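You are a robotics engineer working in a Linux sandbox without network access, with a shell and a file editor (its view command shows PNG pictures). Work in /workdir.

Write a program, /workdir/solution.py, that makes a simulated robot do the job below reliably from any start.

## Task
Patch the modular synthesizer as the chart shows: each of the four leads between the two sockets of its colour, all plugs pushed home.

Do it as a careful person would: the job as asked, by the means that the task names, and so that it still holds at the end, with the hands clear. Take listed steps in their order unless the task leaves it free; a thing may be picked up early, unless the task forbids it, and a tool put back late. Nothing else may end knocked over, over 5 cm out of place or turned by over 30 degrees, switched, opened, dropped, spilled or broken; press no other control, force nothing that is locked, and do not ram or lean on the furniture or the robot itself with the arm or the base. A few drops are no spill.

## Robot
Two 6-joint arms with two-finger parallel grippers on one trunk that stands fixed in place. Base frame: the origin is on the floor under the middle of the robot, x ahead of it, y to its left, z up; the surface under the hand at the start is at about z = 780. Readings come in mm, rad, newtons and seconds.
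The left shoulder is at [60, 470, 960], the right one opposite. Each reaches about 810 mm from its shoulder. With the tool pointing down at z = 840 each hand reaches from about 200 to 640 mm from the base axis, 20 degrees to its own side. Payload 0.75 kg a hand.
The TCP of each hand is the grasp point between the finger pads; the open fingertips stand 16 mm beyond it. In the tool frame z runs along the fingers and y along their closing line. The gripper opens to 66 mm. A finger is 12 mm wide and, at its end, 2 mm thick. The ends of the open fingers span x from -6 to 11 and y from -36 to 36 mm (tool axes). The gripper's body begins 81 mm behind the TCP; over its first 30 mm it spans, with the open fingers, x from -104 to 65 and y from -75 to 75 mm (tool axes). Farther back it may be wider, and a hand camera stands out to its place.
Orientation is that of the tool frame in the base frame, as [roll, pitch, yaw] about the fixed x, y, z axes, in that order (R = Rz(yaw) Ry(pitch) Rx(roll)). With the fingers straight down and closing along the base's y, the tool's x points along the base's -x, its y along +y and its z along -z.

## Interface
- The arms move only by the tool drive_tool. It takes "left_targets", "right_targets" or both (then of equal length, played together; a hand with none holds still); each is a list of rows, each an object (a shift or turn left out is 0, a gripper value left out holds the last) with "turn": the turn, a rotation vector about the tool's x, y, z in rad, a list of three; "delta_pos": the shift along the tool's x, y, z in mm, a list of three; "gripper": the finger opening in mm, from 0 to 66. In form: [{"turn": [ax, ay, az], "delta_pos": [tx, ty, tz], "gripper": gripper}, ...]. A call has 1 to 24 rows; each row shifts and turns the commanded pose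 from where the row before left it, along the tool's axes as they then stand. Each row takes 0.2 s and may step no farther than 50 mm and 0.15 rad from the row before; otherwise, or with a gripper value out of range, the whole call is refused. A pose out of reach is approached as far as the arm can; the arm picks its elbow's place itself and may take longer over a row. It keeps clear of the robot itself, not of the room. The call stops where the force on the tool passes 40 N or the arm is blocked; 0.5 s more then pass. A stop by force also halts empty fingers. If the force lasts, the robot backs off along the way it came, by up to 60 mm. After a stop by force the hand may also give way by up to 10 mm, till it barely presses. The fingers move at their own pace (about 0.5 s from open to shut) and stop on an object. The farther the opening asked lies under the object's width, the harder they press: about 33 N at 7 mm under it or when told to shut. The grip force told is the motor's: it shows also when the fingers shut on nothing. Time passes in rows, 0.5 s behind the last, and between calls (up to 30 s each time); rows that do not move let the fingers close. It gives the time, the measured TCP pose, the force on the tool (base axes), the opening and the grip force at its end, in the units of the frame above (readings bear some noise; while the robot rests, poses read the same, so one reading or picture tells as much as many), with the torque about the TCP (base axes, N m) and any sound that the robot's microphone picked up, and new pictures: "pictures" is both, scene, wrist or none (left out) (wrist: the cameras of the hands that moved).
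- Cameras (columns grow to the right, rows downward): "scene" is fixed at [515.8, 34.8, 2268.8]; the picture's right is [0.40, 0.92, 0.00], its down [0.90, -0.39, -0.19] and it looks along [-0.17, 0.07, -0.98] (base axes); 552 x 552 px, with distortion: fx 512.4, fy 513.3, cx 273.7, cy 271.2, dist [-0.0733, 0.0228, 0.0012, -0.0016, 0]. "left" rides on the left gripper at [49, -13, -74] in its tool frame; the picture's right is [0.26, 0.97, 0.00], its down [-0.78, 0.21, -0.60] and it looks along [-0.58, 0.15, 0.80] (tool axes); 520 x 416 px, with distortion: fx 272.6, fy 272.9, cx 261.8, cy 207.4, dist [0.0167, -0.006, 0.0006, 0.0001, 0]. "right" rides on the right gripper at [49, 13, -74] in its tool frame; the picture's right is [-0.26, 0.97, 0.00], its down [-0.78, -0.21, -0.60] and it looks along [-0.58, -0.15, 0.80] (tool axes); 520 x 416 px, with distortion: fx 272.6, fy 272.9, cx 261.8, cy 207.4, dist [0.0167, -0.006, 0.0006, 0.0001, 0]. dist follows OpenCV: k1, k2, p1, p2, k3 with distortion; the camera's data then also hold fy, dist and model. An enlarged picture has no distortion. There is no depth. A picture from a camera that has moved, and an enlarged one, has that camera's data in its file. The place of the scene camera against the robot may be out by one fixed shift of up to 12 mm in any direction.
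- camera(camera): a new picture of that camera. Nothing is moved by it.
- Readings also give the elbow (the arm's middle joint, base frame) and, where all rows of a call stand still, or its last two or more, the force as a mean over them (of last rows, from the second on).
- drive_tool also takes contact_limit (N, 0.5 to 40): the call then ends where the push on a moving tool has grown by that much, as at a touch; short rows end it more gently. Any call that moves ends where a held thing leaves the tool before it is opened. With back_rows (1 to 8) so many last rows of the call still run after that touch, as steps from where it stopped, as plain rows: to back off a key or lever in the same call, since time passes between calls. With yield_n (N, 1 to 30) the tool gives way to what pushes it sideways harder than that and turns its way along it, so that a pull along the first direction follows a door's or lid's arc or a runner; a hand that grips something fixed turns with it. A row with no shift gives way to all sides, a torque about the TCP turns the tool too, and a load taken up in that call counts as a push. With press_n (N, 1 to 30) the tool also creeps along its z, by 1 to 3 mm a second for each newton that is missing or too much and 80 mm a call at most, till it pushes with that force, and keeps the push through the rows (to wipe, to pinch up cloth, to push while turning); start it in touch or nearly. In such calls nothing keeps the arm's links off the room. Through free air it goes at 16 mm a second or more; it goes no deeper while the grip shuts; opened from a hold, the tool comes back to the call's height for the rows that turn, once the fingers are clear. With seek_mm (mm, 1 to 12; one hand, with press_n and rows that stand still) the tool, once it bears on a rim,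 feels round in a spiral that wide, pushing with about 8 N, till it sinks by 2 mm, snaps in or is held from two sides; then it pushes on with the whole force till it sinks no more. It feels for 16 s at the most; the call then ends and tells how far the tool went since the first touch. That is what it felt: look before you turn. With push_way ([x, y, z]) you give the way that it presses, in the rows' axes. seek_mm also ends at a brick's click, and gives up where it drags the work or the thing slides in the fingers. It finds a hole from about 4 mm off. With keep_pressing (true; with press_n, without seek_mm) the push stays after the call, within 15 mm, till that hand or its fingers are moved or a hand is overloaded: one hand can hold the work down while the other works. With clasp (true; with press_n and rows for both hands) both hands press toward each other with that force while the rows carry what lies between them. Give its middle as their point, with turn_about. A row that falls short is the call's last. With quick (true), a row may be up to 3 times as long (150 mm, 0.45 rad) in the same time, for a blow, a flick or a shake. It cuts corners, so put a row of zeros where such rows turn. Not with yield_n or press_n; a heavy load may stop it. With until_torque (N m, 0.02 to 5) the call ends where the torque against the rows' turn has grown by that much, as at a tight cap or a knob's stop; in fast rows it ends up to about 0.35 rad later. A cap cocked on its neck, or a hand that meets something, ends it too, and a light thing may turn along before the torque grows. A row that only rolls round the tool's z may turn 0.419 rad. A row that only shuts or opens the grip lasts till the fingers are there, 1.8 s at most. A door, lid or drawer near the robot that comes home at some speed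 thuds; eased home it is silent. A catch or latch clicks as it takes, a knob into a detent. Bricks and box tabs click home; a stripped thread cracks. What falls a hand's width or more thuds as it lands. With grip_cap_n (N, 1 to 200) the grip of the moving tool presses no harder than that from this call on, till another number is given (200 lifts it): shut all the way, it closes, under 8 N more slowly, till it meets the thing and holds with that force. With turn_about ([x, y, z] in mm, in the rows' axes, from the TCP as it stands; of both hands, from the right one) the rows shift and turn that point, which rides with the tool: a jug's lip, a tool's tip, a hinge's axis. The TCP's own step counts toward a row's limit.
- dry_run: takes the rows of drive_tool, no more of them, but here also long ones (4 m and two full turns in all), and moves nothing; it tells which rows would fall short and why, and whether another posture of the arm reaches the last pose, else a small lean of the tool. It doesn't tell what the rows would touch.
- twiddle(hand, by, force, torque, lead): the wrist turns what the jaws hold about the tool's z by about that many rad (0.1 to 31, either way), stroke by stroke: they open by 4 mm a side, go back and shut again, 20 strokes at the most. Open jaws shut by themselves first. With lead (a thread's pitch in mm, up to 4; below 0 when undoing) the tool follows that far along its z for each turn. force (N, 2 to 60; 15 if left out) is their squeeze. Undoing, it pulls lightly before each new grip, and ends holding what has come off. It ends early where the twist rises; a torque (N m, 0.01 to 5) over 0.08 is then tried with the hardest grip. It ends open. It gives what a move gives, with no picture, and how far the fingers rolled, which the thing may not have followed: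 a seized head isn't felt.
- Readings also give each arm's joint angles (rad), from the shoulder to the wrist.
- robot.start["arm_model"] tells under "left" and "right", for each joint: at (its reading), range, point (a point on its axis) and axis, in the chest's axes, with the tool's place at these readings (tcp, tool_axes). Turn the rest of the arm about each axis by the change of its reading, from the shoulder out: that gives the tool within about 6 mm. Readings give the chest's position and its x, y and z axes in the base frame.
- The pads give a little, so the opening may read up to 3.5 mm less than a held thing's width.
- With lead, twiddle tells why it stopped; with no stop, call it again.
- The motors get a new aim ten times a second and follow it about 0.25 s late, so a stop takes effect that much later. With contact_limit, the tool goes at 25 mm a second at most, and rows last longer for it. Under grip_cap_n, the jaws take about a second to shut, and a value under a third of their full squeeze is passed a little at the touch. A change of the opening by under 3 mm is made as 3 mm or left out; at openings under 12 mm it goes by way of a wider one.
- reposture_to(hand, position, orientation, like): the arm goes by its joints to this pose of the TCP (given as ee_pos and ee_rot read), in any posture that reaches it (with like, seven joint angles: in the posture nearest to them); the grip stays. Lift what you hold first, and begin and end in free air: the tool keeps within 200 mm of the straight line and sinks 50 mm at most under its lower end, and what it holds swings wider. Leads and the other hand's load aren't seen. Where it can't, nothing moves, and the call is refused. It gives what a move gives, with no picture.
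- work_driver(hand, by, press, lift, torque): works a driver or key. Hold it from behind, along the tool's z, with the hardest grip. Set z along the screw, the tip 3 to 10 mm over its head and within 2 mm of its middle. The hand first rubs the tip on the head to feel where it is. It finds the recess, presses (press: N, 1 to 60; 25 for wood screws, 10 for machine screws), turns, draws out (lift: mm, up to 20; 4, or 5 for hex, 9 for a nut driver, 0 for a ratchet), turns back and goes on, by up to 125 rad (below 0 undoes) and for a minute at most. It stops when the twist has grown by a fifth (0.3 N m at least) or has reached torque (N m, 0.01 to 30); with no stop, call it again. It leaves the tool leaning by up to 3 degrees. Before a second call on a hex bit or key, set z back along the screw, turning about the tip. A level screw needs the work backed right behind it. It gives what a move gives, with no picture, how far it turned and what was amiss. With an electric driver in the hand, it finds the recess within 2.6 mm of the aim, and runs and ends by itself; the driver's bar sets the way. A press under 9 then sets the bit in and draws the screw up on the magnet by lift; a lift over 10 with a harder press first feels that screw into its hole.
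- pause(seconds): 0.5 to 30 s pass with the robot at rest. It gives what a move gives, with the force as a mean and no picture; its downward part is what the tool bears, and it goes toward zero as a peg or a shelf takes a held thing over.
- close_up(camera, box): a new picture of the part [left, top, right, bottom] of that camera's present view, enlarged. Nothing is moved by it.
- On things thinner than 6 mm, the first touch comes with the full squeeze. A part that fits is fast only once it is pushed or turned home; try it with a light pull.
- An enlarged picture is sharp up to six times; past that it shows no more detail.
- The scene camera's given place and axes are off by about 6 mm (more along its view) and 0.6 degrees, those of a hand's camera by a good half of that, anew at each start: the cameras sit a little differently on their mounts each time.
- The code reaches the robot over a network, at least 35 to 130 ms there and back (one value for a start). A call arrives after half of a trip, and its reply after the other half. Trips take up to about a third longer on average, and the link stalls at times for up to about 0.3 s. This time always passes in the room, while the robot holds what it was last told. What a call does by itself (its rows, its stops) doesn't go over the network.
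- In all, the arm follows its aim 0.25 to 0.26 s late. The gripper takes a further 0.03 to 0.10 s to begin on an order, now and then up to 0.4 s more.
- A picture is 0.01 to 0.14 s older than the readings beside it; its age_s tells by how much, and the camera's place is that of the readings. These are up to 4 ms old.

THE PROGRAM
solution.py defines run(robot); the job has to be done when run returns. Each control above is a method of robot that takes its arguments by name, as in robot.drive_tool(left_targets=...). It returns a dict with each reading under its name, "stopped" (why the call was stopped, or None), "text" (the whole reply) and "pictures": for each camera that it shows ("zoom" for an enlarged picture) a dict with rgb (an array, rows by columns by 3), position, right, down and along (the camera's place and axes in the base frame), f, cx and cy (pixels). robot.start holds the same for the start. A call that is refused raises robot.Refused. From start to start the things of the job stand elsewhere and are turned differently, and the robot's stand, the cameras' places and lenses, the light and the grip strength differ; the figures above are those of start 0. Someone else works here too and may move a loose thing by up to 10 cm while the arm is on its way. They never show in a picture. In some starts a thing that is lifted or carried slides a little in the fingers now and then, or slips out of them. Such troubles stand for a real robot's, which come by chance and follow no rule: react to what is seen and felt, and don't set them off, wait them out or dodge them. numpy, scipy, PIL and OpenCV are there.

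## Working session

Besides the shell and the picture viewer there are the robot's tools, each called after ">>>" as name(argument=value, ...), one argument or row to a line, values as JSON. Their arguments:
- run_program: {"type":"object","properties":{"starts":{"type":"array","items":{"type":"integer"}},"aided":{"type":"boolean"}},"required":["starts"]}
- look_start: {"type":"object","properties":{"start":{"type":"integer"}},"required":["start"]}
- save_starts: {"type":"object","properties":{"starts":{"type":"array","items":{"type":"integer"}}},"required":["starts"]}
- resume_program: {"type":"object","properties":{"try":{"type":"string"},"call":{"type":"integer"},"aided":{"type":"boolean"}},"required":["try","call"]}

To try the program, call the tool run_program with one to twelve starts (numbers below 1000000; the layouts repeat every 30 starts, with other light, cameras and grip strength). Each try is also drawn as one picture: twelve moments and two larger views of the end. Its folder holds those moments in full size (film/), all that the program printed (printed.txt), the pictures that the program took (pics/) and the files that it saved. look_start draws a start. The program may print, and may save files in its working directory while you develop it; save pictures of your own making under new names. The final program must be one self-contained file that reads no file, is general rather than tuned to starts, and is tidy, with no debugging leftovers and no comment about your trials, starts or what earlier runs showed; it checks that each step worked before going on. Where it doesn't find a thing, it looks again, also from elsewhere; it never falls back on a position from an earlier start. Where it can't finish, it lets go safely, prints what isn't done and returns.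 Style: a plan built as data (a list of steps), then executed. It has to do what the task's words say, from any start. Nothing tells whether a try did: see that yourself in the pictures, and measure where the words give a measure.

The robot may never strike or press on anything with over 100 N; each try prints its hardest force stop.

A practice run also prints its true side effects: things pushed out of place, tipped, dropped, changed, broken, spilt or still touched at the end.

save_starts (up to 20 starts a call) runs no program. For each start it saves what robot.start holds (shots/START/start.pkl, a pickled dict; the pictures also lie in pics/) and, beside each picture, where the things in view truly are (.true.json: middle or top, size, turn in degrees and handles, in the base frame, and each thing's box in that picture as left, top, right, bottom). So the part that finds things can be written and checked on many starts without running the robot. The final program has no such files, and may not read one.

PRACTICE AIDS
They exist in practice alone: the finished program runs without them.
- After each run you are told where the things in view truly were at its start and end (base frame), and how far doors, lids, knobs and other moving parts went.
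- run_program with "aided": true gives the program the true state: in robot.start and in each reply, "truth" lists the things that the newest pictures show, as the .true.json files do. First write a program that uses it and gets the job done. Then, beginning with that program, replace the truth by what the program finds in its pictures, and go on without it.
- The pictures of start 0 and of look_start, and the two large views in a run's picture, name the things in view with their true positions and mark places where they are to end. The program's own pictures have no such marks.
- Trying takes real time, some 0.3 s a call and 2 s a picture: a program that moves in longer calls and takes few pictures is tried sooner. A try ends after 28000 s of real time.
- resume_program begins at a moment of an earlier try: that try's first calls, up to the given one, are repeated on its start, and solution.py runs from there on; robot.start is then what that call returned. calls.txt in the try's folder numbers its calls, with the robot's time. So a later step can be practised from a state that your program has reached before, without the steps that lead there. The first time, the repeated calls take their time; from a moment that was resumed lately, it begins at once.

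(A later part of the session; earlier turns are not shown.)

```bash
cd /workdir; cat src/g_job.py
```

```text
# ---------------------------------------------------------------- the steps of the job

class Job:
    def __init__(self, robot):
        self.refused = robot.Refused
        self.hands = [Hand(robot, "left"), Hand(robot, "right")]
        self.scene = Camera(robot, "scene")
        self.panel, self.chart = Panel(), Chart()
        self.room = Room(self.panel, self.chart)
        self.planner = Planner(self.room, self.hands)
        self.pairs, self.rows = None, {}
        # For each filled socket, how far from home its plug was last seen to be.
        self.heights = {}
        self.attempts = Counter()
        self.carried = None

    def look(self, hand, target=None, width=0, doubt=1.5):
        view = hand.look(target, width)
        view.fingers, view.doubt = [(each.tool, each.opening) for each in self.hands], doubt
        return view

    def travel(self, hand, end, held=None, grip=None, pace=40, heights=None):
        hand.follow(self.planner.way_to(hand, end, held, pace, heights), grip)

    def park(self, *hands):
        for hand in hands or self.hands:
            if np.abs(hand.joints - PARKED).max() > 0.1:
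                if self.room.from_gear is None:
                    hand.go(PARKED)
                else:
                    self.travel(hand, PARKED)

    # -- finding things

    def wide_views(self):
        """The desk as a whole: from above and then, should that not do, from each hand."""
        yield self.scene.look()
        for hand, across in itertools.product(self.hands, (0, 400)):
            target = np.array([450, across * hand.sign, DESK])
            for q in itertools.islice(hand.viewpoints(target, slope(bearing(target - hand.chain.shoulder), 1.1), 450), 1):
                hand.go(q)
                view = hand.look()
                self.park()
                yield view

    def find_panel(self):
        for wide in self.wide_views():
            _, rough = self.panel.search(wide)
            score, self.panel.pose = self.panel.search(self.scene.look(rough[:3, 3], 700))
            views = [self.scene.look(place(self.panel.pose, (u, 0, 0)), 210) for u in (-75, 75)]
            if score > 0.6 and self.panel.locate(views, doubt=(15, 15, 15, 0.002, 0.002, 0.05)) >= 20:
                self.scene.pose = views[0].pose
                self.panel.learn(views)
                return
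        raise Trouble("the synthesizer is not to be seen")

    def find_chart(self):
        for wide in self.wide_views():
            self.chart.search(wide)
            if self.chart.search(self.scene.look(self.chart.pose[:3, 3], 460), near=True) > 0.55:
                self.room.survey(self.scene.look())
                return
        raise Trouble("the chart is not to be seen")

    def read_chart(self):
        self.survey()
        middle = self.chart.pose[:3, 3]
        from_hands = (view for _, view in self.close_views(middle, 4, 520, distances=(400, 330)))
        for view in itertools.chain([self.scene.look(middle, 460)], from_hands):
            self.chart.search(view, near=True)
            self.pairs = self.chart.read(view)
            if self.pairs is not None:
                return
        raise Trouble("the chart cannot be read")

    def survey(self):
        """Looks at the desk anew, since things on it may have been moved."""
        self.park()
        wide = self.scene.look()
        for _ in range(2):
            view = self.scene.look(self.panel.pose[:3, 3], 360)
            if self.panel.locate([view], 12, doubt=(15, 15, 0.01, 1e-5, 1e-5, 0.05)) >= 20:
                break
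            _, self.panel.pose = self.panel.search(wide)
        else:
            raise Trouble("the synthesizer is not to be seen")
        found = self.scene.pose @ inverse(view.pose) @ self.panel.pose
        if np.abs(gap(self.panel.pose, found) * (1, 1, 0, 0, 0, 150)).max() > 1:
            self.panel.pose = found
        if self.chart.search(wide, near=True) < 0.62:
            self.chart.search(wide)
        self.room.survey(wide)

    def sight_panel(self, hand, views, reach):
        count = self.panel.locate(views, reach)
        if count >= 15:
            hand.learn(views[0].pose)
        return count >= 15

    def calibrate(self, side):
        """Fits a hand's model to views of the panel from several sides."""
        hand = self.hands[side == "right"]
        target = place(self.panel.pose, (-90 * hand.sign, -10, 0))
        ways = [slope(0, 1.5)] + [slope(hand.sign * azimuth, dip) for azimuth in (-1.7, -0.85, 0, 0.85) for dip in (1.3, 0.85)]
        options = [q for way in ways for q in hand.viewpoints(target, way, 230)
                   if self.planner.roominess(shifted(hand.chain.forward(q)[0], -40 * UP), 66) > 1]
        tried = []
        while len(hand.sightings) < 4:
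            if len(tried) == min(9, len(options)):
                raise Trouble(f"the {hand.side} hand's camera does not find the panel")
            tried.append(max(options, key=lambda q: min((np.linalg.norm((q - old)[3:] * (1, 1.5, 0.7)) for old in tried), default=0)))
            self.travel(hand, tried[-1])
            self.sight_panel(hand, [hand.look()], 18 if hand.sightings else 28)
        self.park()

    def close_views(self, target, count, width=200, dips=(0.95, 1.15), distances=(270, 330, 400), but=None):
        """Views of a place from different sides, one by one, first by the nearer hand."""
        used = []
        for hand in sorted(self.hands, key=lambda hand: np.linalg.norm(target - hand.chain.shoulder)):
            ahead, other = bearing(target - hand.chain.shoulder), self.planner.other(hand)
            ways = [slope(ahead + turn, dip) for dip in dips for turn in (0.7, -0.7, 1.4, -1.4, 0.35, -0.35, 0, 2.2, -2.2)]
            for post in self.planner.lookouts(hand, target, ways, distances, but):
                if all(angle_between(post.way, way) > 0.4 for way in used) and self.planner.unhindered([post], other.body(PARKED)):
                    self.park(other)
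                    self.travel(hand, post.joints, grip=50)
                    used.append(post.way)
                    yield hand, self.look(hand, target, width)
                    if len(used) == count:
                        return

    def sightlines(self, view, colour, near):
        """For each patch in a view that looks like a loose plug of the colour, the points where that plug may be."""
        eye, found = view.pose[:3, 3], []
        for pixel in blobs(view, colour, near):
            ray = view.ray(pixel)
            line = eye + np.outer((DESK + np.arange(3, 130, 1.5) - eye[2]) / ray[2], ray)
            taken = [np.linalg.norm(line - standing(self.panel.socket(socket), -PIN).middle, axis=1).min() < 8
                     for socket, its in self.room.filled.items() if its == colour]
            on_chart = from_box(place(inverse(self.chart.pose), line), (*-self.chart.HALF, 0), (*self.chart.HALF, 0)).min() < 2
            if any(taken) or on_chart or np.linalg.norm(line[0] - self.panel.pose[:3, 3]) > 480:
                continue
            line = line[self.room.from_known(line) > 2]
            if len(line):
                _, (share,) = Plug.guess([view], colour, line[:1]).fit([view], colour)
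                found.append((share - 0.3 * (self.room.lookup(self.room.from_gear, line[0]) < 0), line))
        return [line for share, line in sorted(found, key=lambda option: -option[0]) if share > 0.35]

    def overviews(self, colour):
        """Views in which to seek a lead, from above and then from the hands: (view, the place it is aimed at)."""
        side = np.sign(np.mean([SOCKETS[socket][0] for socket in self.pairs[colour]]))
        spots = [place(self.panel.pose, (u * side, -20, -40)) for u in (220, 0, -220)]
        for spot in spots:
            self.park()
            yield self.scene.look(spot, 480), spot
        for spot in spots:
            for _, view in self.close_views(spot + 50 * UP, 3, 480):
                yield view, spot

    def find_leads(self):
        """Notes how far back on the desk each lead lies."""
        for colour in self.pairs:
            view, spot = next(self.overviews(colour))
            rows = [place(inverse(self.panel.pose), line[0])[1] for line in self.sightlines(view, colour, spot)[:2]]
            self.rows[colour] = np.mean(rows) if rows else 0

    def is_seated(self, plug):
        return any(np.linalg.norm((plug.middle - self.panel.socket(socket)) * (1, 1, 0.25)) < 10 and plug.way[2] < -0.9
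                   for socket in self.room.filled)

    def find_plugs(self, colour, count, thorough):
        """Up to so many loose plugs of the colour that lie together, as handles."""
        tried = []
        for overview, spot in itertools.islice(self.overviews(colour), None if thorough else 2):
            lines = self.sightlines(overview, colour, spot)
            for line in lines[:3]:
                if any(np.linalg.norm(line - old, axis=1).min() < 12 for old in tried):
                    continue
                near = [line] + [other for other in lines if 0 < np.linalg.norm(other[0] - line[0]) < 150][:count - 1]
                tried += [other[0] for other in near]
                views, wides, plugs = [overview], [overview], []
                target, width = (line[0] + near[-1][0]) / 2 + 10 * UP, 170 + np.linalg.norm(near[-1][0] - line[0])
                for hand, view in self.close_views(target, 4, width):
                    views.append(view)
                    wides.append(self.look(hand, target, 520))
                    fits = [Plug.find(views, colour, other) for other in near] if len(views) > 2 else []
                    plugs = [plug for plug, shares in fits if sum(share > 0.6 for share in shares) >= 3 and not self.is_seated(plug)]
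                    if len(plugs) == len(near) or fits and max(max(shares[1:]) for _, shares in fits) < 0.45:
                        break
                if plugs:
                    pair = plugs if np.linalg.norm(plugs[-1].middle - plugs[0].middle) > 9 else [plugs[0], None]
                    cords = [trace(wides, colour, plug, self.room.solid) for plug in pair if plug]
                    return [Handle(plug, cord, fellow, self.room.caught(cord) if count == 2 else None)
                            for plug, cord, fellow in zip(pair, cords, pair[::-1])]
        return []

    def trace_cords(self, colour, plug):
        """The cord of a plug, and the points of the other leads' cords that start from sockets."""
        self.park()
        target = plug.middle + 20 * UP
        views = [self.scene.look(target, 560)] + [view for _, view in self.close_views(target, 4, 560, distances=(400, 330, 270))]
        if len(views) < 3:
            raise Trouble(f"the {colour} cord cannot be seen from enough sides")
        others = [trace(views, its, standing(self.panel.socket(socket), -PIN), self.room.solid)
                  for its, socket in {its: socket for socket, its in self.room.filled.items() if its != colour}.items()]
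        return trace(views, colour, plug, self.room.solid), np.vstack([np.empty((0, 3)), *others])

    # -- taking a plug and pushing it in

    def follow_plug(self, hand, plug, colour):
        """Where a plug under the hand now is: the hand may have shoved its cord."""
        if abs(plug.way @ unit(plug.middle - (hand.tool @ hand.mount)[:3, 3])) > 0.78:
            return plug  # seen from its end, it cannot be placed any better
        views = [self.look(hand, plug.middle, 120, doubt=0.3)]
        seen, (share,) = plug.fit(views, colour, doubt=(1.5, 0.04))
        if share < 0.65:
            moved = plug.search(views, colour, 0, [(10, 0, 0), (0, 10, 0)], [0.2 * UP, 0.12 * np.cross(UP, plug.way)])
            moved, (better,) = moved.fit(views, colour, doubt=(3, 0.1), ties=[(0, UP, 0.7)])
            if better > share + 0.15:
                seen, share = moved, better
        if share < 0.4:
            raise Trouble(f"the {colour} plug is no longer where it was")
        return seen

    def grip(self, grasp, colour):
        """Shuts the fingers on the plug; returns where it then is in the hand."""
        hand, plug, by_cord = grasp.hand, grasp.handle.plug, grasp.handle.behind > 0

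        def over(height):
            T = tool_for(grasp.held, grasp.under, plug, grasp.approach)
            q = hand.chain.solve(shifted(T, height * rising(T)), grasp.pick)
            if q is None or self.planner.roominess(shifted(T, max(4, height) * rising(T))) < 0.1:
                raise Trouble(f"the {colour} plug is out of reach")
            return q

        def followed():
            return plug if by_cord else self.follow_plug(hand, plug, colour)

        self.park(self.planner.other(hand))
        self.travel(hand, over(35), grip=APART)
        hand.go(over(18), pace=15)
        plug = followed()
        hand.go(over(6), pace=10)
        for _ in range(3):
            T = hand.chain.forward(over(-0.5))[0]
            for _ in range(4):
                hand.edge(T, FINGER_END * UP, push=1)
                if np.linalg.norm(gap(hand.tool, T)[:3]) < 1.5:
                    break
            before, plug = plug, followed()
            if np.linalg.norm(plug.middle - before.middle) < 2.5:
                break
        if np.linalg.norm(plug.middle - before.middle) > 7:
            raise Trouble(f"the {colour} plug slides away from the hand")
        hand.send([hand.aims] * 5, grip=0)
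        if not by_cord:
            self.check_grip(hand)
        held = plug.moved(inverse(hand.tool))
        return Plug(held.middle * (1, 0, 1), held.way * (1, 0, 1))

    def take(self, grasp, colour):
        """Picks the lead up; returns where its plug, or the piece of cord, then is in the hand."""
        hand, held = grasp.hand, self.grip(grasp, colour)
        self.carried = (hand, held, shifted(hand.tool, 2 * UP), hand.joints)
        hand.move_by(35 * rising(hand.tool), pace=15)
        if hand.opening < 0.7:
            raise Trouble(f"the {colour} lead is not in the fingers")
        return held

    def lay_down(self, hand, held, T, near, heights=None):
        """Brings the tool to a pose, in a posture near the given one, and lets go. What it holds comes down trailing."""
        trailing = 0 if heights is None else 25 * (T[:3, :3] @ held.way) * (1, 1, 0)
        above, down = (hand.chain.solve(shifted(T, step), near) for step in (30 * UP + trailing, 0))
        if above is None or down is None:
            raise Trouble("the place for the plug is out of reach")
        self.travel(hand, above, held, pace=25, heights=heights)
        hand.go(down, pace=10)
        self.release(hand)

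    def release(self, hand):
        hand.rest(grip=APART)
        self.carried = None
        self.planner.laid.append(hand.tool[:3, 3])
        hand.move_by(35 * rising(hand.tool), pace=15)

    def free(self, hand, held, handle):
        """Draws a held lead straight up from where it runs under other gear: a pull along the desk would drag that gear."""
        spot = handle.cords[handle.caught]
        outward = (spot - hand.chain.shoulder) * (1, 1, 0)
        for height, pace in ((handle.caught * CORD_STEP, 25), (CORD + LENGTH + 10, 7)):
            goal = spot + 25 * self.room.away_from_gear(spot) + height * UP
            for tilt in (0, 0.4, 0.8):
                R = spin(tilt * unit(np.cross(hand.tool[:3, 2], outward))) @ hand.tool[:3, :3]
                q = hand.chain.solve(pose(R, goal - R @ held.middle), hand.joints)
                if q is not None and q[2] > 0.4:
                    hand.go(q, held.middle, pace)
                    break

    def shift(self, colour, socket, handles, anchor, whim):
        """Lays a loose plug where it is better to be had, taking it by its cord if need be; tells whether it could."""
        loose = handles[0].plug if handles else None
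        start = loose if anchor is None else standing(anchor, -PIN)
        places = self.planner.resting_places(start.middle, socket, anchor)

        def endings(grasp):
            return self.planner.lay_downs(grasp, places, anchor) + self.planner.drags(grasp, places, anchor)

        caught = [handle for handle in handles if handle.caught]
        grasp = self.planner.shift(caught or handles, endings, whim)
        if grasp is None or grasp.cost > 7 + whim and not caught:
            cord, others = self.trace_cords(colour, start)
            if np.linalg.norm(cord - standing(self.panel.socket(socket), -PIN).middle, axis=1).min() < 5:
                self.room.filled[socket] = colour
                return True
            by_cord = self.planner.shift(cord_handles(cord, others, anchor is not None, loose), endings, whim)
            grasp = min(filter(None, (grasp, by_cord)), key=cost_of, default=None)
        if grasp is None:
            return False
        end, behind, heights = grasp.hand.chain.forward(grasp.end)[0], grasp.handle.behind, None
        if behind:
            # High enough for the hanging plug to clear the case, if the cord allows that.
            heights = [85 + 0.8 * behind]
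            if anchor is not None:
                across = max(np.linalg.norm((point - anchor)[:2]) for point in (grasp.handle.plug.middle, place(end, grasp.held.middle)))
                heights = [min(heights[0], start.at(LENGTH)[2] - DESK + np.sqrt(max(0, (CORD - behind - 10) ** 2 - (across + 20) ** 2)))]
        held = self.take(grasp, colour)
        if grasp.handle.caught:
            self.free(grasp.hand, held, grasp.handle)
        self.lay_down(grasp.hand, held, end, grasp.end, heights)
        return True

    @staticmethod
    def check_grip(hand):
        if not 6.5 < hand.opening < 12.5:
            raise Trouble("the plug is not in the fingers")

    def measure(self, hand, held, colour, socket):
        """Where the held plug is (tool axes), as both hands' cameras see it against the panel, and how surely."""
        views, mouth = [], self.panel.socket(socket)
        for looking in (self.planner.other(hand), hand):
            target = held.moved(hand.tool).at(PIN)
            pair = [self.look(looking, mouth, 260), self.look(looking, target, 90, doubt=0.15)]
            if not self.sight_panel(looking, pair, 8):
                pair[1].doubt = 1
            views.append(pair[1])
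        x, y, z = hand.tool[:3, :3].T
        plug = Plug(held.middle * (1, 0, 1), held.way * (1, 0, 1)).moved(hand.tool)
        between_pads = [(MIDDLE + offset, y, 0.7) for offset in (-50, 50)]
        fits = [plug.fit(views, colour, (4, 0.15), between_pads)]
        if fits[0][1][0] < 0.7:
            fits.append(plug.search(views, colour, MIDDLE, [4 * x, 4 * z], [0.2 * y]).fit(views, colour, (4, 0.15), between_pads))
        seen, shares = max(fits, key=lambda fit: fit[1][0])
        return seen.moved(inverse(hand.tool)), shares[0] - 0.2 * (views[0].doubt == 1)

    def watch(self, grasp, held, colour, socket):
        """Brings the other hand to where it best makes out the held plug; returns that plug."""
        watcher, left, tried = self.planner.other(grasp.hand), list(grasp.posts), []
        while left and len(tried) < 4:
            post = next((post for post in left if all(angle_between(post.way, old.way) > 0.3 for *_, old in tried)), left[0])
            left = [other for other in left if angle_between(post.way, other.way) > 0.1]
            self.travel(watcher, post.joints, grip=60)
            tried.append((*self.measure(grasp.hand, held, colour, socket), post))
            if tried[-1][1] > 0.6:
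                break
        seen, share, best = max(tried, key=lambda sight: sight[1])
        if share < 0.38:
            raise Trouble("the plug in the fingers cannot be made out")
        if best is not post:
            self.travel(watcher, best.joints)
        return seen

    def insert(self, grasp, held, colour, socket):
        hand, mouth = grasp.hand, self.panel.socket(socket)
        approach = hand.chain.forward(grasp.end)[0][:3, :3] @ grasp.under

        def at(height, aim=mouth):
            return tool_for(held, grasp.under, standing(aim, height), approach)

        def over(height):
            q = hand.chain.solve(at(height), grasp.end)
            if q is None or self.planner.roominess(at(-PIN), LOOSE, but=socket) < 0.2:
                raise Trouble("the plug sits badly in the fingers")
            return q

        def tip():
            return place(hand.tool, held.at(0)) - mouth

        def sinks(aim):
            """Lowers the pin at an aim, and rubs it round where it meets the rim."""
            stalls = 0
            for _ in range(16):
                off, height = np.linalg.norm((mouth + tip() - aim)[:2]), tip()[2]
                if height < -3 or stalls == 2:
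                    break
                lower = height - 2.5 if height > 4 or height < -1.5 or off < 0.9 else max(height - 1, 1.5)
                hand.edge(at(lower, aim), held.at(0), push=0 if height > 0.5 else 2 if height > -1.5 else 4)
                stalls = stalls + 1 if height < 0.5 and tip()[2] > height - 0.3 else 0
            for turn in range(7):
                if tip()[2] > -3:
                    hand.edge(at(tip()[2] - 2, aim + 1.8 * heading(turn)), held.at(0), push=2)
            return tip()[2] < -3

        self.travel(hand, over(50), held, pace=30)
        self.check_grip(hand)
        hand.feel()
        hand.go(over(HOVER), held.at(0), pace=10)
        held = self.watch(grasp, held, colour, socket)
        for turn, radius in enumerate((0, 0, 1.6, 1.6, 1.6)):
            hand.go(over(9), held.at(0), pace=10)
            seen, share = self.measure(hand, held, colour, socket)
            held = seen if share > 0.55 else held
            if sinks(mouth + radius * heading(2.1 * turn)) and self.push_home(hand, held, colour, socket):
                return
            hand.rest()
            for _ in range(3):
                if tip()[2] < 2:
                    hand.edge(at(tip()[2] + 6, mouth + tip() * (1, 1, 0)), held.at(0))
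        raise Trouble("the pin does not find the socket")

    def push_home(self, hand, held, colour, socket):
        """Pushes a plug harder and harder till it snaps, and lets go of it; tells whether it went in rather than jammed."""
        tip, mouth = held.at(0), self.panel.socket(socket)
        upright = tool_for(held, (0, 1, 0), standing(place(hand.tool, tip) * (1, 1, 0), 0), hand.tool[:3, 1])
        for push in (5, 7, 9, 11, 13, 15, 18, 21, 24, 27):
            text = hand.edge(shifted(upright, (place(hand.tool, tip)[2] - 1) * UP), tip, push, gain=1)
            depth = (mouth - place(hand.tool, tip))[2]
            if depth > 6.3:
                self.carried, self.planner.laid, self.room.filled[socket] = None, [], colour
            elif push >= 9 and self.carried:
                return False
            if "snap" in text or depth > PIN + 1.5:
                break
        hand.send([hand.aims] * 2)
        hand.rest()
        self.let_go(hand)
        self.park(self.planner.other(hand), hand)
        self.check_plugs([socket], 2 if "snap" in text else 5)
        return True

    def let_go(self, hand):
        """Opens a hand and draws it back the way it points, out from between the cords."""
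        hand.rest(grip=LOOSE)
        for back, pace in ((25, 10), (60, 25)):
            step = -back * hand.tool[:3, 2]
            if self.planner.roominess(shifted(hand.tool, step), LOOSE) > 0.3:
                hand.move_by(step, pace)

    def height_in(self, hand, colour, socket):
        """How far a plug in the socket is from home, or infinity if the hand's camera shows none there."""
        home = standing(self.panel.socket(socket), -PIN)
        pair = [self.look(hand, home.at(PIN), 260), self.look(hand, home.middle, 90, doubt=0.2)]
        if not self.panel.locate(pair, 10):
            return np.inf
        upright = [(MIDDLE, way, 0.3) for way in np.eye(3)[:2]]
        plug = Plug.likeliest(pair[1:], colour, home.middle + np.outer(np.arange(13), UP), np.tile(home.way, (13, 1)))
        seen, (share,) = plug.fit(pair[1:], colour, (3, 0.03), upright)
        return seen.middle[2] - home.middle[2] if share > 0.55 else np.inf

    def check_plugs(self, sockets, sides):
        """Measures how far the plugs in the sockets are from home. A view in which something hides a plug's foot makes it
        seem proud, so it is looked at from up to so many sides, and the least counts."""
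        for socket in sockets:
            self.heights[socket] = np.inf
        for socket in sockets:
            views = self.close_views(self.panel.socket(socket) + 14 * UP, sides, dips=(0.65, 0.85), but=socket)
            while not self.is_home(socket) and (hand := next(views, [None])[0]):
                for other in sockets:
                    if not self.is_home(other) and hand.sees(self.panel.socket(other), 430):
                        self.heights[other] = min(self.heights[other], self.height_in(hand, self.room.filled[other], other))

    def plug_in(self, colour, socket):
        """Puts a loose plug of the colour into the socket. One that lies badly is first laid elsewhere."""
        whim = min(self.attempts[socket], 2)
        self.attempts[socket] += 1
        anchor = next((self.panel.socket(other) for other, its in self.room.filled.items() if its == colour), None)
        hardness = self.planner.hardness(socket, FLAT if anchor is None else RAISED)
        for bearable in (6.5 if whim < 2 else 0, 7, 8.5, 10, np.inf):
            if socket in self.room.filled:
                return
            self.survey()
            handles = self.find_plugs(colour, 2 if anchor is None else 1, thorough=anchor is None or whim == 2)
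            if not handles and anchor is None:
                raise Trouble(f"no {colour} plug is to be seen")
            grasp = self.planner.grasp(handles, socket, anchor is None, whim)
            cost = np.inf if grasp is None else grasp.cost - hardness - whim + 10 * any(handle.caught for handle in handles)
            if cost <= bearable or not self.shift(colour, socket, handles, anchor, whim):
                break
        if grasp is None:
            raise Trouble(f"the {colour} plug cannot be taken as it lies")
        self.insert(grasp, self.take(grasp, colour), colour, socket)

    def reseat(self, colour, socket):
        """Pushes home a plug that stands proud in its socket."""
        self.survey()
        del self.room.filled[socket]
        try:
            plug = standing(self.panel.socket(socket), min(self.heights[socket], PIN / 2) - PIN)
            grasp = self.planner.grasp([Handle(plug)], socket, False, 1)
            if grasp is None:
                raise Trouble(f"the plug in {socket} cannot be taken")
            self.push_home(grasp.hand, self.grip(grasp, colour), colour, socket)
        finally:
            self.room.filled[socket] = colour

    def inspect(self):
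        """Looks at every plug that was put in. One that no view shows counts as out."""
        self.survey()
        self.check_plugs(list(self.room.filled), 6)
        self.room.filled = {socket: colour for socket, colour in self.room.filled.items() if self.heights[socket] < np.inf}
        self.park()

    def is_home(self, socket):
        return self.heights.get(socket, np.inf) < 0.8

    def plan(self):
        """The steps that are left."""
        return ([("reseat", colour, socket) for socket, colour in self.room.filled.items() if not self.is_home(socket)]
                + [("plug_in", colour, socket) for colour, socket in self.planner.order(self.pairs, self.rows)])

    def recover(self):
        """After trouble: lays a held plug back where it came from, and parks both hands."""
        carried, self.carried = self.carried, None
        if carried and carried[0].opening > 0.7:
            self.park(self.planner.other(carried[0]))
            carried[0].move_by(25 * UP, pace=10)
            self.lay_down(*carried)
        for hand in self.hands:
            if hand.opening < LOOSE - 3:
                self.let_go(hand)
        self.park()


# ---------------------------------------------------------------- the plan

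PREPARATION = [("park",), ("find_panel",), ("find_chart",), ("calibrate", "left"), ("calibrate", "right"),
               ("read_chart",), ("find_leads",)]
TRIES, ROUNDS = 4, 3


def attempt(job, step):
    """Runs a step, given as the name of one of the job's methods and its arguments; tells whether it worked."""
    try:
        getattr(job, step[0])(*step[1:])
        return True
    except (Trouble, job.refused, ValueError, cv2.error) as trouble:
        print(f"{' '.join(step)}: {trouble}")
        return False


def carry_out(job, plan):
    """Runs the steps in turn, each a few times if need be; tells whether all of them worked."""
    worked = []
    for step in plan:
        for _ in range(TRIES):
            done = attempt(job, step)
            if done:
                break
            any(attempt(job, ("recover",)) for _ in range(TRIES))
        worked.append(done)
    return all(worked)


def run(robot):
    job = Job(robot)
    if not all(carry_out(job, [step]) for step in PREPARATION):
        print("Not done: no lead is patched.")
        return
    for _ in range(ROUNDS):
        plan = job.plan()
        if plan:
            carry_out(job, plan + [("inspect",)])
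    missing = [f"{colour} plug in {socket}" for colour, pair in job.pairs.items() for socket in pair if not job.is_home(socket)]
    print("Not done: " + ", ".join(missing) if missing else "All four leads are patched, and all plugs were seen to be home.")
```

```bash
cd /workdir; cat src/a_geom.py src/b_panel.py
```

```text
import copy
import functools
import itertools
import math
from collections import Counter, namedtuple

import cv2
import numpy as np
from scipy.optimize import least_squares
from scipy.spatial import cKDTree
from scipy.spatial.transform import Rotation

# All lengths are in mm. Poses are 4 x 4 matrices.
UP = np.array([0.0, 0.0, 1.0])


# ---------------------------------------------------------------- geometry

def unit(v):
    v = np.asarray(v, float)
    return v / np.linalg.norm(v, axis=-1, keepdims=True)


def pose(rotation=None, position=(0, 0, 0)):
    T = np.eye(4)
    if rotation is not None:
        T[:3, :3] = rotation
    T[:3, 3] = position
    return T


def spin(vector):
    return cv2.Rodrigues(np.asarray(vector, float))[0]


def spin_of(rotation):
    return Rotation.from_matrix(rotation).as_rotvec()


def inverse(T):
    return pose(T[:3, :3].T, -T[:3, :3].T @ T[:3, 3])


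def place(T, points):
    return np.asarray(points, float) @ T[:3, :3].T + T[:3, 3]


def shifted(T, by):
    return pose(T[:3, :3], T[:3, 3] + by)


def nudged(T, step):
    """T moved by a shift (step[:3]) and a turn about its own origin (step[3:]), in world axes."""
    return pose(spin(step[3:]) @ T[:3, :3], T[:3, 3] + step[:3])


def gap(A, B):
    """The step that takes pose A to pose B."""
    return np.r_[B[:3, 3] - A[:3, 3], spin_of(B[:3, :3] @ A[:3, :3].T)]


def axes(z, x):
    z = unit(z)
    x = unit(np.asarray(x, float) - z * np.dot(x, z))
    return np.stack([x, np.cross(z, x), z], 1)


def heading(angle):
    return np.array([np.cos(angle), np.sin(angle), 0.0])


def slope(azimuth, dip):
    return heading(azimuth) * np.cos(dip) - UP * np.sin(dip)


def bearing(way):
    return np.arctan2(way[1], way[0])


def angle_between(a, b):
    return float(np.arccos(np.clip(np.dot(unit(a), unit(b)), -1, 1)))


class View:
    """A picture, its lens and the pose of its camera."""

    def __init__(self, picture):
        self.rgb = np.ascontiguousarray(picture["rgb"])
        self.focal = np.array([picture["f"], picture.get("fy", picture["f"])], float)
        self.centre = np.array([picture["cx"], picture["cy"]], float)
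        self.dist = np.array(picture.get("dist", np.zeros(5)), float)
        self.size = np.array(self.rgb.shape[1::-1])
        self.pose = pose(axes(picture["along"], picture["right"]), picture["position"])
        # How far things may seem shifted in this view, and how far a fit found them to be.
        self.doubt, self.offset = 1.5, np.zeros(3)
        # The tools' poses and openings at the time, where fingers may hide something.
        self.fingers = []

    def project(self, points, camera=None):
        q = place(inverse(self.pose if camera is None else camera), points)
        depth = np.maximum(q[..., 2], 1.0)
        x, y = np.clip(q[..., 0] / depth, -3, 3), np.clip(q[..., 1] / depth, -3, 3)
        k1, k2, p1, p2, _ = self.dist
        r2 = np.minimum(x * x + y * y, 2.0)
        s = 1 + r2 * (k1 + k2 * r2)
        flat = np.stack([x * s + 2 * p1 * x * y + p2 * (r2 + 2 * x * x),
                         y * s + 2 * p2 * x * y + p1 * (r2 + 2 * y * y)], -1)
        return np.where(q[..., 2:] > 1.0, flat * self.focal + self.centre, -1e4)

    def ray(self, pixels):
        matrix = np.array([[self.focal[0], 0, self.centre[0]], [0, self.focal[1], self.centre[1]], [0, 0, 1]])
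        flat = cv2.undistortPoints(np.asarray(pixels, float).reshape(-1, 1, 2), matrix, self.dist).reshape(np.shape(pixels))
        return unit(np.insert(flat, 2, 1, axis=-1)) @ self.pose[:3, :3].T

    def holds(self, pixels, margin=0):
        return np.all((pixels >= margin) & (pixels <= self.size - 1 - margin), -1)

    def sample(self, image, pixels):
        pixels = np.asarray(pixels, np.float32)
        return cv2.remap(image, pixels[..., 0], pixels[..., 1], cv2.INTER_LINEAR, borderMode=cv2.BORDER_REPLICATE)

    def flatten(self, image, frame, us, vs):
        """The image as it lies on the xy plane of a frame, and which part of that is in view."""
        u, v = np.meshgrid(us, vs)
        pixels = self.project(place(frame, np.stack([u, v, 0 * u], -1)))
        return self.sample(image, pixels), self.holds(pixels)

    def search(self, image, face, step, frames, reach):
        """Where a flat face, drawn with pixels of a given size, fits best on the planes of the frames: (score, pose)."""
        us, best = np.arange(-reach, reach, step), (-1, None)
        for frame in frames:
            flat, _ = self.flatten(image, frame, us, us)
            _, score, _, (i, j) = cv2.minMaxLoc(cv2.matchTemplate(flat, face, cv2.TM_CCOEFF_NORMED))
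            if score > best[0]:
                middle = np.array([us[i], us[j]]) + step * (np.array(face.shape[::-1]) - 1) / 2
                best = (score, frame @ pose(position=(*middle, 0)))
        return best

    def grey(self):
        return cv2.cvtColor(self.rgb, cv2.COLOR_RGB2GRAY).astype(np.float32)


class Chain:
    """The kinematics of one arm, from the model that the robot gives."""

    def __init__(self, model, chest):
        self.moving = [j for j, (low, high) in enumerate(model["range"]) if high > low]
        self.axes = unit(np.array(model["axis"])[self.moving] @ chest[:3, :3].T)
        self.points = place(chest, np.array(model["point"])[self.moving])
        self.rest = np.array(model["at"])[self.moving]
        self.limits = np.array(model["range"])[self.moving]
        x, _, z = model["tool_axes"]
        self.tool = chest @ pose(axes(z, x), model["tcp"])
        self.shoulder = self.points[1]
        self.wrist = (self.tool[:3, 3] - self.points[4]) @ self.tool[:3, 2]

    def slack(self, q):
        """How far the joints are from the nearest end of their ranges."""
        return np.minimum(q - self.limits[:, 0], self.limits[:, 1] - q).min()

    def forward(self, q):
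        """The tool's pose, the Jacobian and a point on each joint's axis."""
        R, t = np.eye(3), np.zeros(3)
        ways, points = np.empty((6, 3)), np.empty((6, 3))
        for j in range(6):
            ways[j], points[j] = R @ self.axes[j], R @ self.points[j] + t
            R = R @ spin(self.axes[j] * (q[j] - self.rest[j]))
            t = points[j] - R @ self.points[j]
        T = pose(R, t) @ self.tool
        return T, np.vstack([np.cross(ways, T[:3, 3] - points).T, ways.T]), points

    def solve(self, target, q):
        """The joint angles nearest to q that reach the target, or None."""
        q = np.array(q, float)
        weight = np.array([1, 1, 1, 200, 200, 200.0])
        for _ in range(40):
            T, J, _ = self.forward(q)
            miss = gap(T, target) * weight
            if np.abs(miss).max() < 0.02:
                return q
            J = J * weight[:, None]
            step = np.linalg.solve(J.T @ J + 4 * np.eye(6), J.T @ miss)
            q = np.clip(q + step * min(1, 0.4 / np.abs(step).max()), *self.limits.T)
        return None


# ---------------------------------------------------------------- the synthesizer's panel
# Panel axes: x along the row of modules, y toward the knobs, z up; origin in the middle of its face.

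DESK = 780.0
MODULE = 59.0
CASE = np.array([162.0, 67.0])
PANEL_HEIGHT = 50.0
SOCKETS = {
    "wobble sine": (-132, -12), "wobble square": (-104, -40),
    "oscillator pitch": (-73, -12), "oscillator out": (-45, -40),
    "filter in": (-14, -12), "filter sweep": (-14, -42), "filter out": (15, -27),
    "envelope gate": (45, -12), "envelope out": (73, -40),
    "output in": (104, -12), "output level": (132, -40),
}
KNOBS = [(MODULE * m, 40.0) for m in range(-2, 3)]
SCREWS = [(MODULE * m + u, v) for m in range(-2, 3) for u in (-23, 23) for v in (-58.5, 58.5)]


def facing_robot(height):
    """Level frames over the middle of the desk, for all the ways in which a thing may face the robot."""
    return [pose(spin(UP * angle), (430, 0, height)) for angle in np.radians(np.arange(-150, -29, 3))]


class Panel:
    """Where the panel is, what it looks like, and where a camera that sees it must be."""

    SCALE = 3
    PATCH = 16
    US = np.arange(-180, 180.1, 1 / SCALE)
    VS = np.arange(-95, 95.1, 1 / SCALE)

    def __init__(self):
        self.pose = None
        u, v = np.meshgrid(self.US, self.VS)
        self.face = np.full(u.shape, 70, np.float32)
        self.face[(abs(abs(u) - MODULE) < 29) & (abs(v) < 62)] = 210
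        for centres, radius, shade in ((SCREWS, 2.1, 155), (SOCKETS.values(), 4.3, 190),
                                       (SOCKETS.values(), 2.2, 25), (KNOBS, 9.5, 40), (KNOBS[::2], 7.0, 220)):
            for a, b in centres:
                self.face[np.hypot(u - a, v - b) < radius] = shade
        self.face = cv2.GaussianBlur(self.face, (0, 0), 1.0)
        self.marks = np.array(SCREWS + list(SOCKETS.values()), float)

    def socket(self, name):
        return place(self.pose, [*SOCKETS[name], 0.5])

    def search(self, view):
        """The best fit of the striped face over the desk in a wide picture: (score, pose)."""
        face = cv2.resize(self.face, None, fx=1 / (3 * self.SCALE), fy=1 / (3 * self.SCALE),
                          interpolation=cv2.INTER_AREA)[11:-11, 11:-11]
        return view.search(view.grey(), face, 3, facing_robot(DESK + PANEL_HEIGHT), 600)

    def matches(self, view, grey, reach):
        """Marks of the face, and the places on the panel's plane at which the view shows them."""
        flat, inside = view.flatten(grey, self.pose, self.US, self.VS)
        h, r = self.PATCH, int(reach * self.SCALE)
        found = []
        for mark in self.marks:
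            i, j = np.round((mark - (self.US[0], self.VS[0])) * self.SCALE).astype(int)
            if not inside[j - r:j + r + 1, i - r:i + r + 1].any():
                continue
            score = cv2.matchTemplate(flat[j - h - r:j + h + r + 1, i - h - r:i + h + r + 1],
                                      self.face[j - h:j + h + 1, i - h:i + h + 1], cv2.TM_CCOEFF_NORMED)
            _, top, _, (a, b) = cv2.minMaxLoc(score)
            ci, cj = i + a - r, j + b - r
            if top < 0.6 or not (0 < a < 2 * r and 0 < b < 2 * r) or not inside[cj - h:cj + h + 1, ci - h:ci + h + 1].all():
                continue
            s = score[b - 1:b + 2, a - 1:a + 2].astype(float)
            twist = (s[0, 0] + s[2, 2] - s[0, 2] - s[2, 0]) / 4
            curve = np.array([[s[1, 0] + s[1, 2] - 2 * s[1, 1], twist], [twist, s[0, 1] + s[2, 1] - 2 * s[1, 1]]])
            if np.linalg.eigvalsh(curve).max() > -0.002:
                continue
            fine = -np.linalg.solve(curve, [(s[1, 2] - s[1, 0]) / 2, (s[2, 1] - s[0, 1]) / 2])
            found.append((mark, mark + (np.array([a, b]) - r + np.clip(fine, -1, 1)) / self.SCALE))
        return np.array(found).reshape(-1, 2, 2)

    def locate(self, views, reach=20, doubt=(15, 15, 15, 0.08, 0.08, 0.08)):
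        """Corrects the pose of the camera that took these views; returns the number of marks that agree, or 0."""
        guess = views[0].pose
        greys = [view.grey() for view in views]
        step, count = np.zeros(6), 0
        for reach in (reach, min(reach, 5), 2):
            pairs = [self.matches(view, grey, reach) for view, grey in zip(views, greys)]
            owner = np.concatenate([np.full(len(p), k) for k, p in enumerate(pairs)])
            pairs = np.concatenate(pairs)
            count = 0
            if len(pairs) < 8:
                break
            _, keep = cv2.findHomography(pairs[:, 0], pairs[:, 1], cv2.RANSAC, 0.4 + 0.05 * reach)
            if keep is None or keep.sum() < 8:
                break
            keep = keep.ravel() > 0
            points = place(self.pose, np.pad(pairs[keep], ((0, 0), (0, 0), (0, 1))))
            groups = [(view, points[owner[keep] == k, 0], view.project(points[owner[keep] == k, 1]))
                      for k, view in enumerate(views)]

            def misses(x):
                camera = nudged(guess, x)
                return np.concatenate([(v.project(marks, camera) - seen).ravel() / 0.3 for v, marks, seen in groups]
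                                      + [x / doubt])

            fit = least_squares(misses, step, loss="soft_l1", x_scale=doubt)
            step = fit.x
            count = int((np.linalg.norm(fit.fun[:-6].reshape(-1, 2), axis=1) < 3).sum())
            for view in views:
                view.pose = nudged(guess, step)
        if count < 8:
            for view in views:
                view.pose = guess
            return 0
        return count

    def learn(self, views):
        """Takes the face, lettering included, from located views, and picks marks on it."""
        total, weight = np.zeros_like(self.face), np.zeros_like(self.face)
        for view in views:
            flat, inside = view.flatten(view.grey(), self.pose, self.US, self.VS)
            share = cv2.distanceTransform(inside.astype(np.uint8), cv2.DIST_L2, 3).clip(0, 60)
            total += flat * share
            weight += share
        self.face = np.where(weight > 0, total / np.maximum(weight, 1e-6), self.face).astype(np.float32)
        u, v = np.meshgrid(self.US, self.VS)
        allowed = (abs(u) < 142) & (v > -56) & (v < 18) & (weight > 0)
        for a, b in self.marks:
            allowed &= np.hypot(u - a, v - b) > 7
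        corners = cv2.goodFeaturesToTrack(self.face, 120, 0.08, 5 * self.SCALE, mask=allowed.astype(np.uint8),
                                          blockSize=5 * self.SCALE)
        self.marks = np.vstack([self.marks, corners.reshape(-1, 2) / self.SCALE + (self.US[0], self.VS[0])])
```

```bash
cd /workdir; cat src/c_hand.py
```

```text
# ---------------------------------------------------------------- the robot's cameras and arms

FINGER_END = 16.0
# The gripper's body, its two cameras and the wrist, as boxes in the tool's axes.
HAND_BOXES = (((-35, -75, -135), (25, 75, -72)), ((-104, -25, -135), (0, 25, -86)),
              ((25, -28, -112), (66, 28, -66)), ((-42, -42, -260), (42, 42, -135)))


class Trouble(Exception):
    """A step did not work out."""


class Camera:
    """Takes whole or enlarged pictures."""

    def __init__(self, robot, name):
        self.robot, self.name = robot, name
        self.lens = View(robot.start["pictures"][name])
        self.pose = self.lens.pose

    def take(self, target=None, width=0):
        """The whole picture, or the part that is so wide at the target."""
        if target is not None:
            size = self.lens.size
            pixels = self.lens.focal[0] * width / np.linalg.norm(target - self.pose[:3, 3])
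            half = size * np.clip(pixels / size[0], 1 / 6, 1) / 2
            middle = np.clip(self.lens.project(target, self.pose), half, size - half)
            box = [int(edge) for edge in (*(middle - half), *(middle + half))]
            return View(self.robot.close_up(camera=self.name, box=box)["pictures"]["zoom"])
        return View(self.robot.camera(camera=self.name)["pictures"][self.name])

    def look(self, target=None, width=0):
        view = self.take(target, width)
        view.pose = self.pose
        return view


def finger_size(back):
    """Where a finger's two edges are and how thick it is, so far behind its end."""
    return np.maximum(-4.5 - 0.36 * back, -29), np.minimum(10 + 0.3 * back, 31), np.minimum(2 + 0.3 * back, 26)


def hidden(view, points):
    """Which points the fingers hide in a view."""
    lines = points[:, None] + unit(view.pose[:3, 3] - points)[:, None] * np.arange(0, 80.0)[:, None]
    covered = np.zeros(len(points), bool)
    for tool, opening in view.fingers:
        x, y, z = np.moveaxis(place(inverse(tool), lines), -1, 0)
        low, high, thick = finger_size(FINGER_END - z)
        out = abs(y) - opening / 2
        covered |= ((z < FINGER_END + 1) & (x > low - 1) & (x < high + 1) & (out > 0) & (out < thick + 1)).any(1)
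    return covered


@functools.lru_cache(None)
def hand_shape(opening):
    """Points on the fingers, the gripper, its cameras and the wrist, in the tool's axes."""
    points = []
    for back in (0, 7, 15, 25, 36, 48, 61, 75):
        low, high, thick = finger_size(back)
        points += [(x, y * (opening / 2 + out), FINGER_END - back)
                   for x in (low, (low + high) / 2, high) for y in (-1, 1) for out in (0, thick)]
    points += itertools.product((-35, 25), range(-75, 76, 15), (-72, -110))
    points += itertools.product((-60, -82, -104), (-25, 0, 25), (-90, -110, -132))
    points += [(x, y, z) for x, z in ((40, -66), (56, -74), (66, -88), (50, -112)) for y in (-28, -10, 10, 28)]
    points += [(42 * np.cos(k), 42 * np.sin(k), z) for k in np.arange(8) * np.pi / 4 for z in range(-135, -240, -25)]
    return np.array(points, float)


class Hand:
    """One arm. Its joints read a little wrong, so its model is fitted to what its camera sees of the panel."""

    # Unknowns: six joint offsets, the arm's place against the panel, the camera's place on the hand.
    DOUBT = np.array([0.01, 0.01, 0.01, 0.04, 0.04, 0.08, 15, 15, 4, 0.003, 0.003, 0.02, 4, 4, 4, 0.005, 0.005, 0.005])
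    SIGHTING = np.array([0.4, 0.4, 0.4, 0.003, 0.003, 0.003])
    STIFFNESS = np.array([100, 190, 190, 60, 115, 40]) * 1e3
    # How far a joint's aim has to lead it before it moves (rad).
    STICKING = np.array([6, 10, 7, 2, 1.5, 2]) * 1e-3

    def __init__(self, robot, side):
        start = robot.start
        self.robot, self.side = robot, side
        self.sign = 1 if side == "left" else -1
        self.camera = Camera(robot, side)
        self.told = Chain(start["arm_model"][side], pose(np.array(start["chest axes"]).T, start["chest position"]))
        self.read(start)
        self.command, self.aims = self.reading, self.joints
        self.given_mount = inverse(self.reading) @ self.camera.pose
        self.sag, self.sticking = np.zeros(6), self.STICKING
        self.sightings = []
        self.adjust(np.zeros(18))

    def read(self, reply):
        self.reading = pose(Rotation.from_euler("xyz", reply[self.side + "_ee_rot"]).as_matrix(), reply[self.side + "_ee_pos"])
        rounded = np.array(reply[self.side + "_joint angles"])[self.told.moving]
        exact = self.told.solve(self.reading, rounded)
        self.joints = rounded if exact is None else exact
        self.force = np.array(reply[self.side + "_force"])
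        self.opening = reply[self.side + "_opening"]

    def adjust(self, unknowns):
        middle = pose(position=(430, 0, 830))
        shift = nudged(middle, unknowns[6:12]) @ inverse(middle)
        chain = copy.copy(self.told)
        chain.rest = chain.rest - unknowns[:6]
        chain.axes, chain.points = chain.axes @ shift[:3, :3].T, place(shift, chain.points)
        chain.tool = shift @ chain.tool
        self.unknowns, self.chain = unknowns, chain
        self.mount = self.given_mount @ nudged(np.eye(4), unknowns[12:])

    def learn(self, camera):
        """Refits the model to one more true pose of the camera."""
        self.sightings = self.sightings[:5] + self.sightings[5:][-6:] + [(self.joints, camera)]

        def misses(unknowns):
            self.adjust(unknowns)
            return np.concatenate([gap(self.chain.forward(q)[0] @ self.mount, seen) / self.SIGHTING
                                   for q, seen in self.sightings] + [unknowns / self.DOUBT])

        self.adjust(least_squares(misses, self.unknowns, x_scale=self.DOUBT, loss="soft_l1", f_scale=2, max_nfev=10).x)

    @property
    def tool(self):
        return self.chain.forward(self.joints)[0]

    def look(self, target=None, width=0):
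        self.camera.pose = self.tool @ self.mount
        view = self.camera.take(target, width)
        crept = self.told.solve(view.pose @ inverse(self.given_mount), self.joints)
        self.joints = self.joints if crept is None else crept
        view.pose = self.tool @ self.mount
        return view

    def sees(self, point, within):
        """Whether a point is near enough and in the half of the camera's picture that the fingers leave free."""
        camera, lens = self.tool @ self.mount, self.camera.lens
        pixel = lens.project(point, camera)
        return np.linalg.norm(point - camera[:3, 3]) < within and lens.holds(pixel, 35) and pixel[1] < lens.centre[1]

    def body(self, q):
        """Points on the whole arm."""
        T, _, joints = self.chain.forward(q)
        links = [np.linspace(joints[a], joints[b], 8) for a, b in ((1, 2), (2, 4))]
        return np.vstack([place(T, hand_shape(40)[::2]), *links])

    # -- planning

    def posture(self, T):
        """Joint angles for a pose of the tool, elbow up and wrist bent, or None."""
        wrist = place(T, (0, 0, -self.chain.wrist)) - self.chain.shoulder
        if not 200 < np.linalg.norm(wrist) < 595 or np.hypot(*wrist[:2]) < 130:
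            return None
        for roll in (0, -2, 2):
            q = self.chain.solve(T, [-self.sign * np.arctan2(wrist[1], wrist[0]), 0.3, 1.5, 0, 1.3, roll])
            if q is not None and q[4] > 0.25 and abs(q[3]) < 2.3 and q[2] > 0.4:
                return q if self.chain.slack(q) > 0.1 else None
        return None

    def viewpoints(self, target, way, distance):
        """Postures in which the camera looks along a way at the target, past the fingers."""
        ray = self.mount[:3, :3] @ unit([0, -0.4, 1])
        upright = axes(way, self.chain.shoulder - target - 300 * UP) @ axes(ray, (1, 0, 0)).T
        for roll in (0, 0.7, -0.7, 1.4, -1.4):
            turned = spin(way * roll) @ upright
            q = self.posture(pose(turned, target - way * distance - turned @ self.mount[:3, 3]))
            if q is not None:
                yield q

    def route(self, start, end, point=(0, 0, 0), pace=40):
        """Joint angles that take a point of the tool along a straight line, easing off, while the wrist turns evenly."""
        a, b = (place(self.chain.forward(q)[0], point) for q in (start, end))
        count = 2 + int(1.3 * max(np.linalg.norm(b - a) / pace, np.abs(end - start).max() / (0.003 * pace)))
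        path = []
        for share in np.sin(np.linspace(0, np.pi / 2, count + 1)[1:]):
            even = start + share * (end - start)
            turned = self.chain.forward(even)[0][:3, :3]
            q = self.chain.solve(pose(turned, a + share * (b - a) - turned @ point), even)
            path.append(even if q is None or np.abs(q - even).max() > 0.6 else q)
        return path

    # -- moving

    def send(self, path, grip=None):
        """Plays joint aims as rows; returns the text of the replies."""
        rows, text = [], ""
        for aims in path:
            step = gap(self.command, self.told.forward(aims)[0])
            count = 1 + int(max(np.linalg.norm(step[:3]) / 45, np.linalg.norm(step[3:]) / 0.13))
            for between in np.linspace(self.aims, aims, count + 1)[1:]:
                T = self.told.forward(between)[0]
                row = inverse(self.command) @ T
                rows.append({"delta_pos": row[:3, 3].tolist(), "turn": spin_of(row[:3, :3]).tolist()})
                self.command = T
            self.aims = aims
        if grip is not None:
            rows[0]["gripper"] = grip
        for first in range(0, len(rows), 24):
            reply = self.robot.drive_tool(**{self.side + "_targets": rows[first:first + 24]})
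            self.read(reply)
            text += reply["text"]
            if reply["stopped"] or "out of reach" in reply["text"]:
                self.take_bearings()
                raise Trouble(reply["stopped"] or "a pose was out of reach")
        return text

    def take_bearings(self):
        """After a move that ended early: tells the arm to stay where it is, so that its command is known again."""
        self.command, self.aims = self.reading, self.joints
        try:
            self.read(self.robot.reposture_to(
                hand=self.side, position=self.reading[:3, 3].tolist(), like=np.insert(self.joints, 2, 0).tolist(),
                orientation=Rotation.from_matrix(self.reading[:3, :3]).as_euler("xyz").tolist()))
        except self.robot.Refused:
            pass

    def follow(self, path, grip=None):
        """Goes through joint angles, each joint's aim leading it by its friction."""
        steps = np.diff([self.joints, *path], axis=0)
        way, aims = np.zeros(6), []
        for q, step in zip(path, steps):
            way = np.clip(way + step / 0.003, -1, 1)
            aims.append(q + self.sag + way * self.sticking)
        self.send(aims, grip)
        self.sag = self.sag + 0.7 * (path[-1] - self.joints)

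    def go(self, end, point=(0, 0, 0), pace=40, grip=None):
        self.follow(self.route(self.joints, end, point, pace), grip)

    def move_by(self, shift, pace):
        """Shifts the tool, as far as it can reach."""
        ends = (self.chain.solve(shifted(self.tool, share * shift), self.joints) for share in (1, 0.6, 0.3, 0))
        self.go(next(q for q in ends if q is not None), pace=pace)

    def feel(self):
        """Rocks the joints to and fro, to find how far an aim has to lead each of them either way."""
        rock = np.array([20, -26, 24, 8, 8, 8]) * 1e-3
        middle, lags = self.joints + self.sag, []
        for shares in ((0.6, 0.9, 1), (0.2, -0.5, -0.85, -1)):
            self.send([middle + rock * share for share in shares])
            lags.append(self.aims - self.joints)
        felt = np.sign(rock) * (lags[0] - lags[1]) / 2
        self.sag = np.mean(lags, axis=0)
        self.sticking = np.r_[(self.sticking + np.clip(felt / self.STICKING, 0.4, 2) * self.STICKING)[:3] / 2, self.STICKING[3:]]
        return felt

    def edge(self, T, point, push=0, gain=0.8):
        """A small step toward a pose, with the joints set to bear a downward push (N) at a point of the tool."""
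        wanted = self.chain.solve(T, self.joints)
        if wanted is None:
            raise Trouble("a pose is out of reach")
        now, J, _ = self.chain.forward(self.joints)
        sinking = -(J[2] + np.cross(J[3:].T, now[:3, :3] @ point)[:, 2])
        change = wanted - self.joints
        expected = self.joints + gain * change
        text = self.send([expected + self.sag + self.sticking * np.clip(change / 0.002, -1, 1) + push * sinking / self.STIFFNESS])
        if not push:
            self.sag = self.sag + 0.3 * np.clip(expected - self.joints, -0.006, 0.006)
        return text

    def rest(self, grip=None):
        """Takes the push off the joints and, if told, works the fingers."""
        self.send([self.joints + self.sag] * (2 if grip is None else 5), grip)
```

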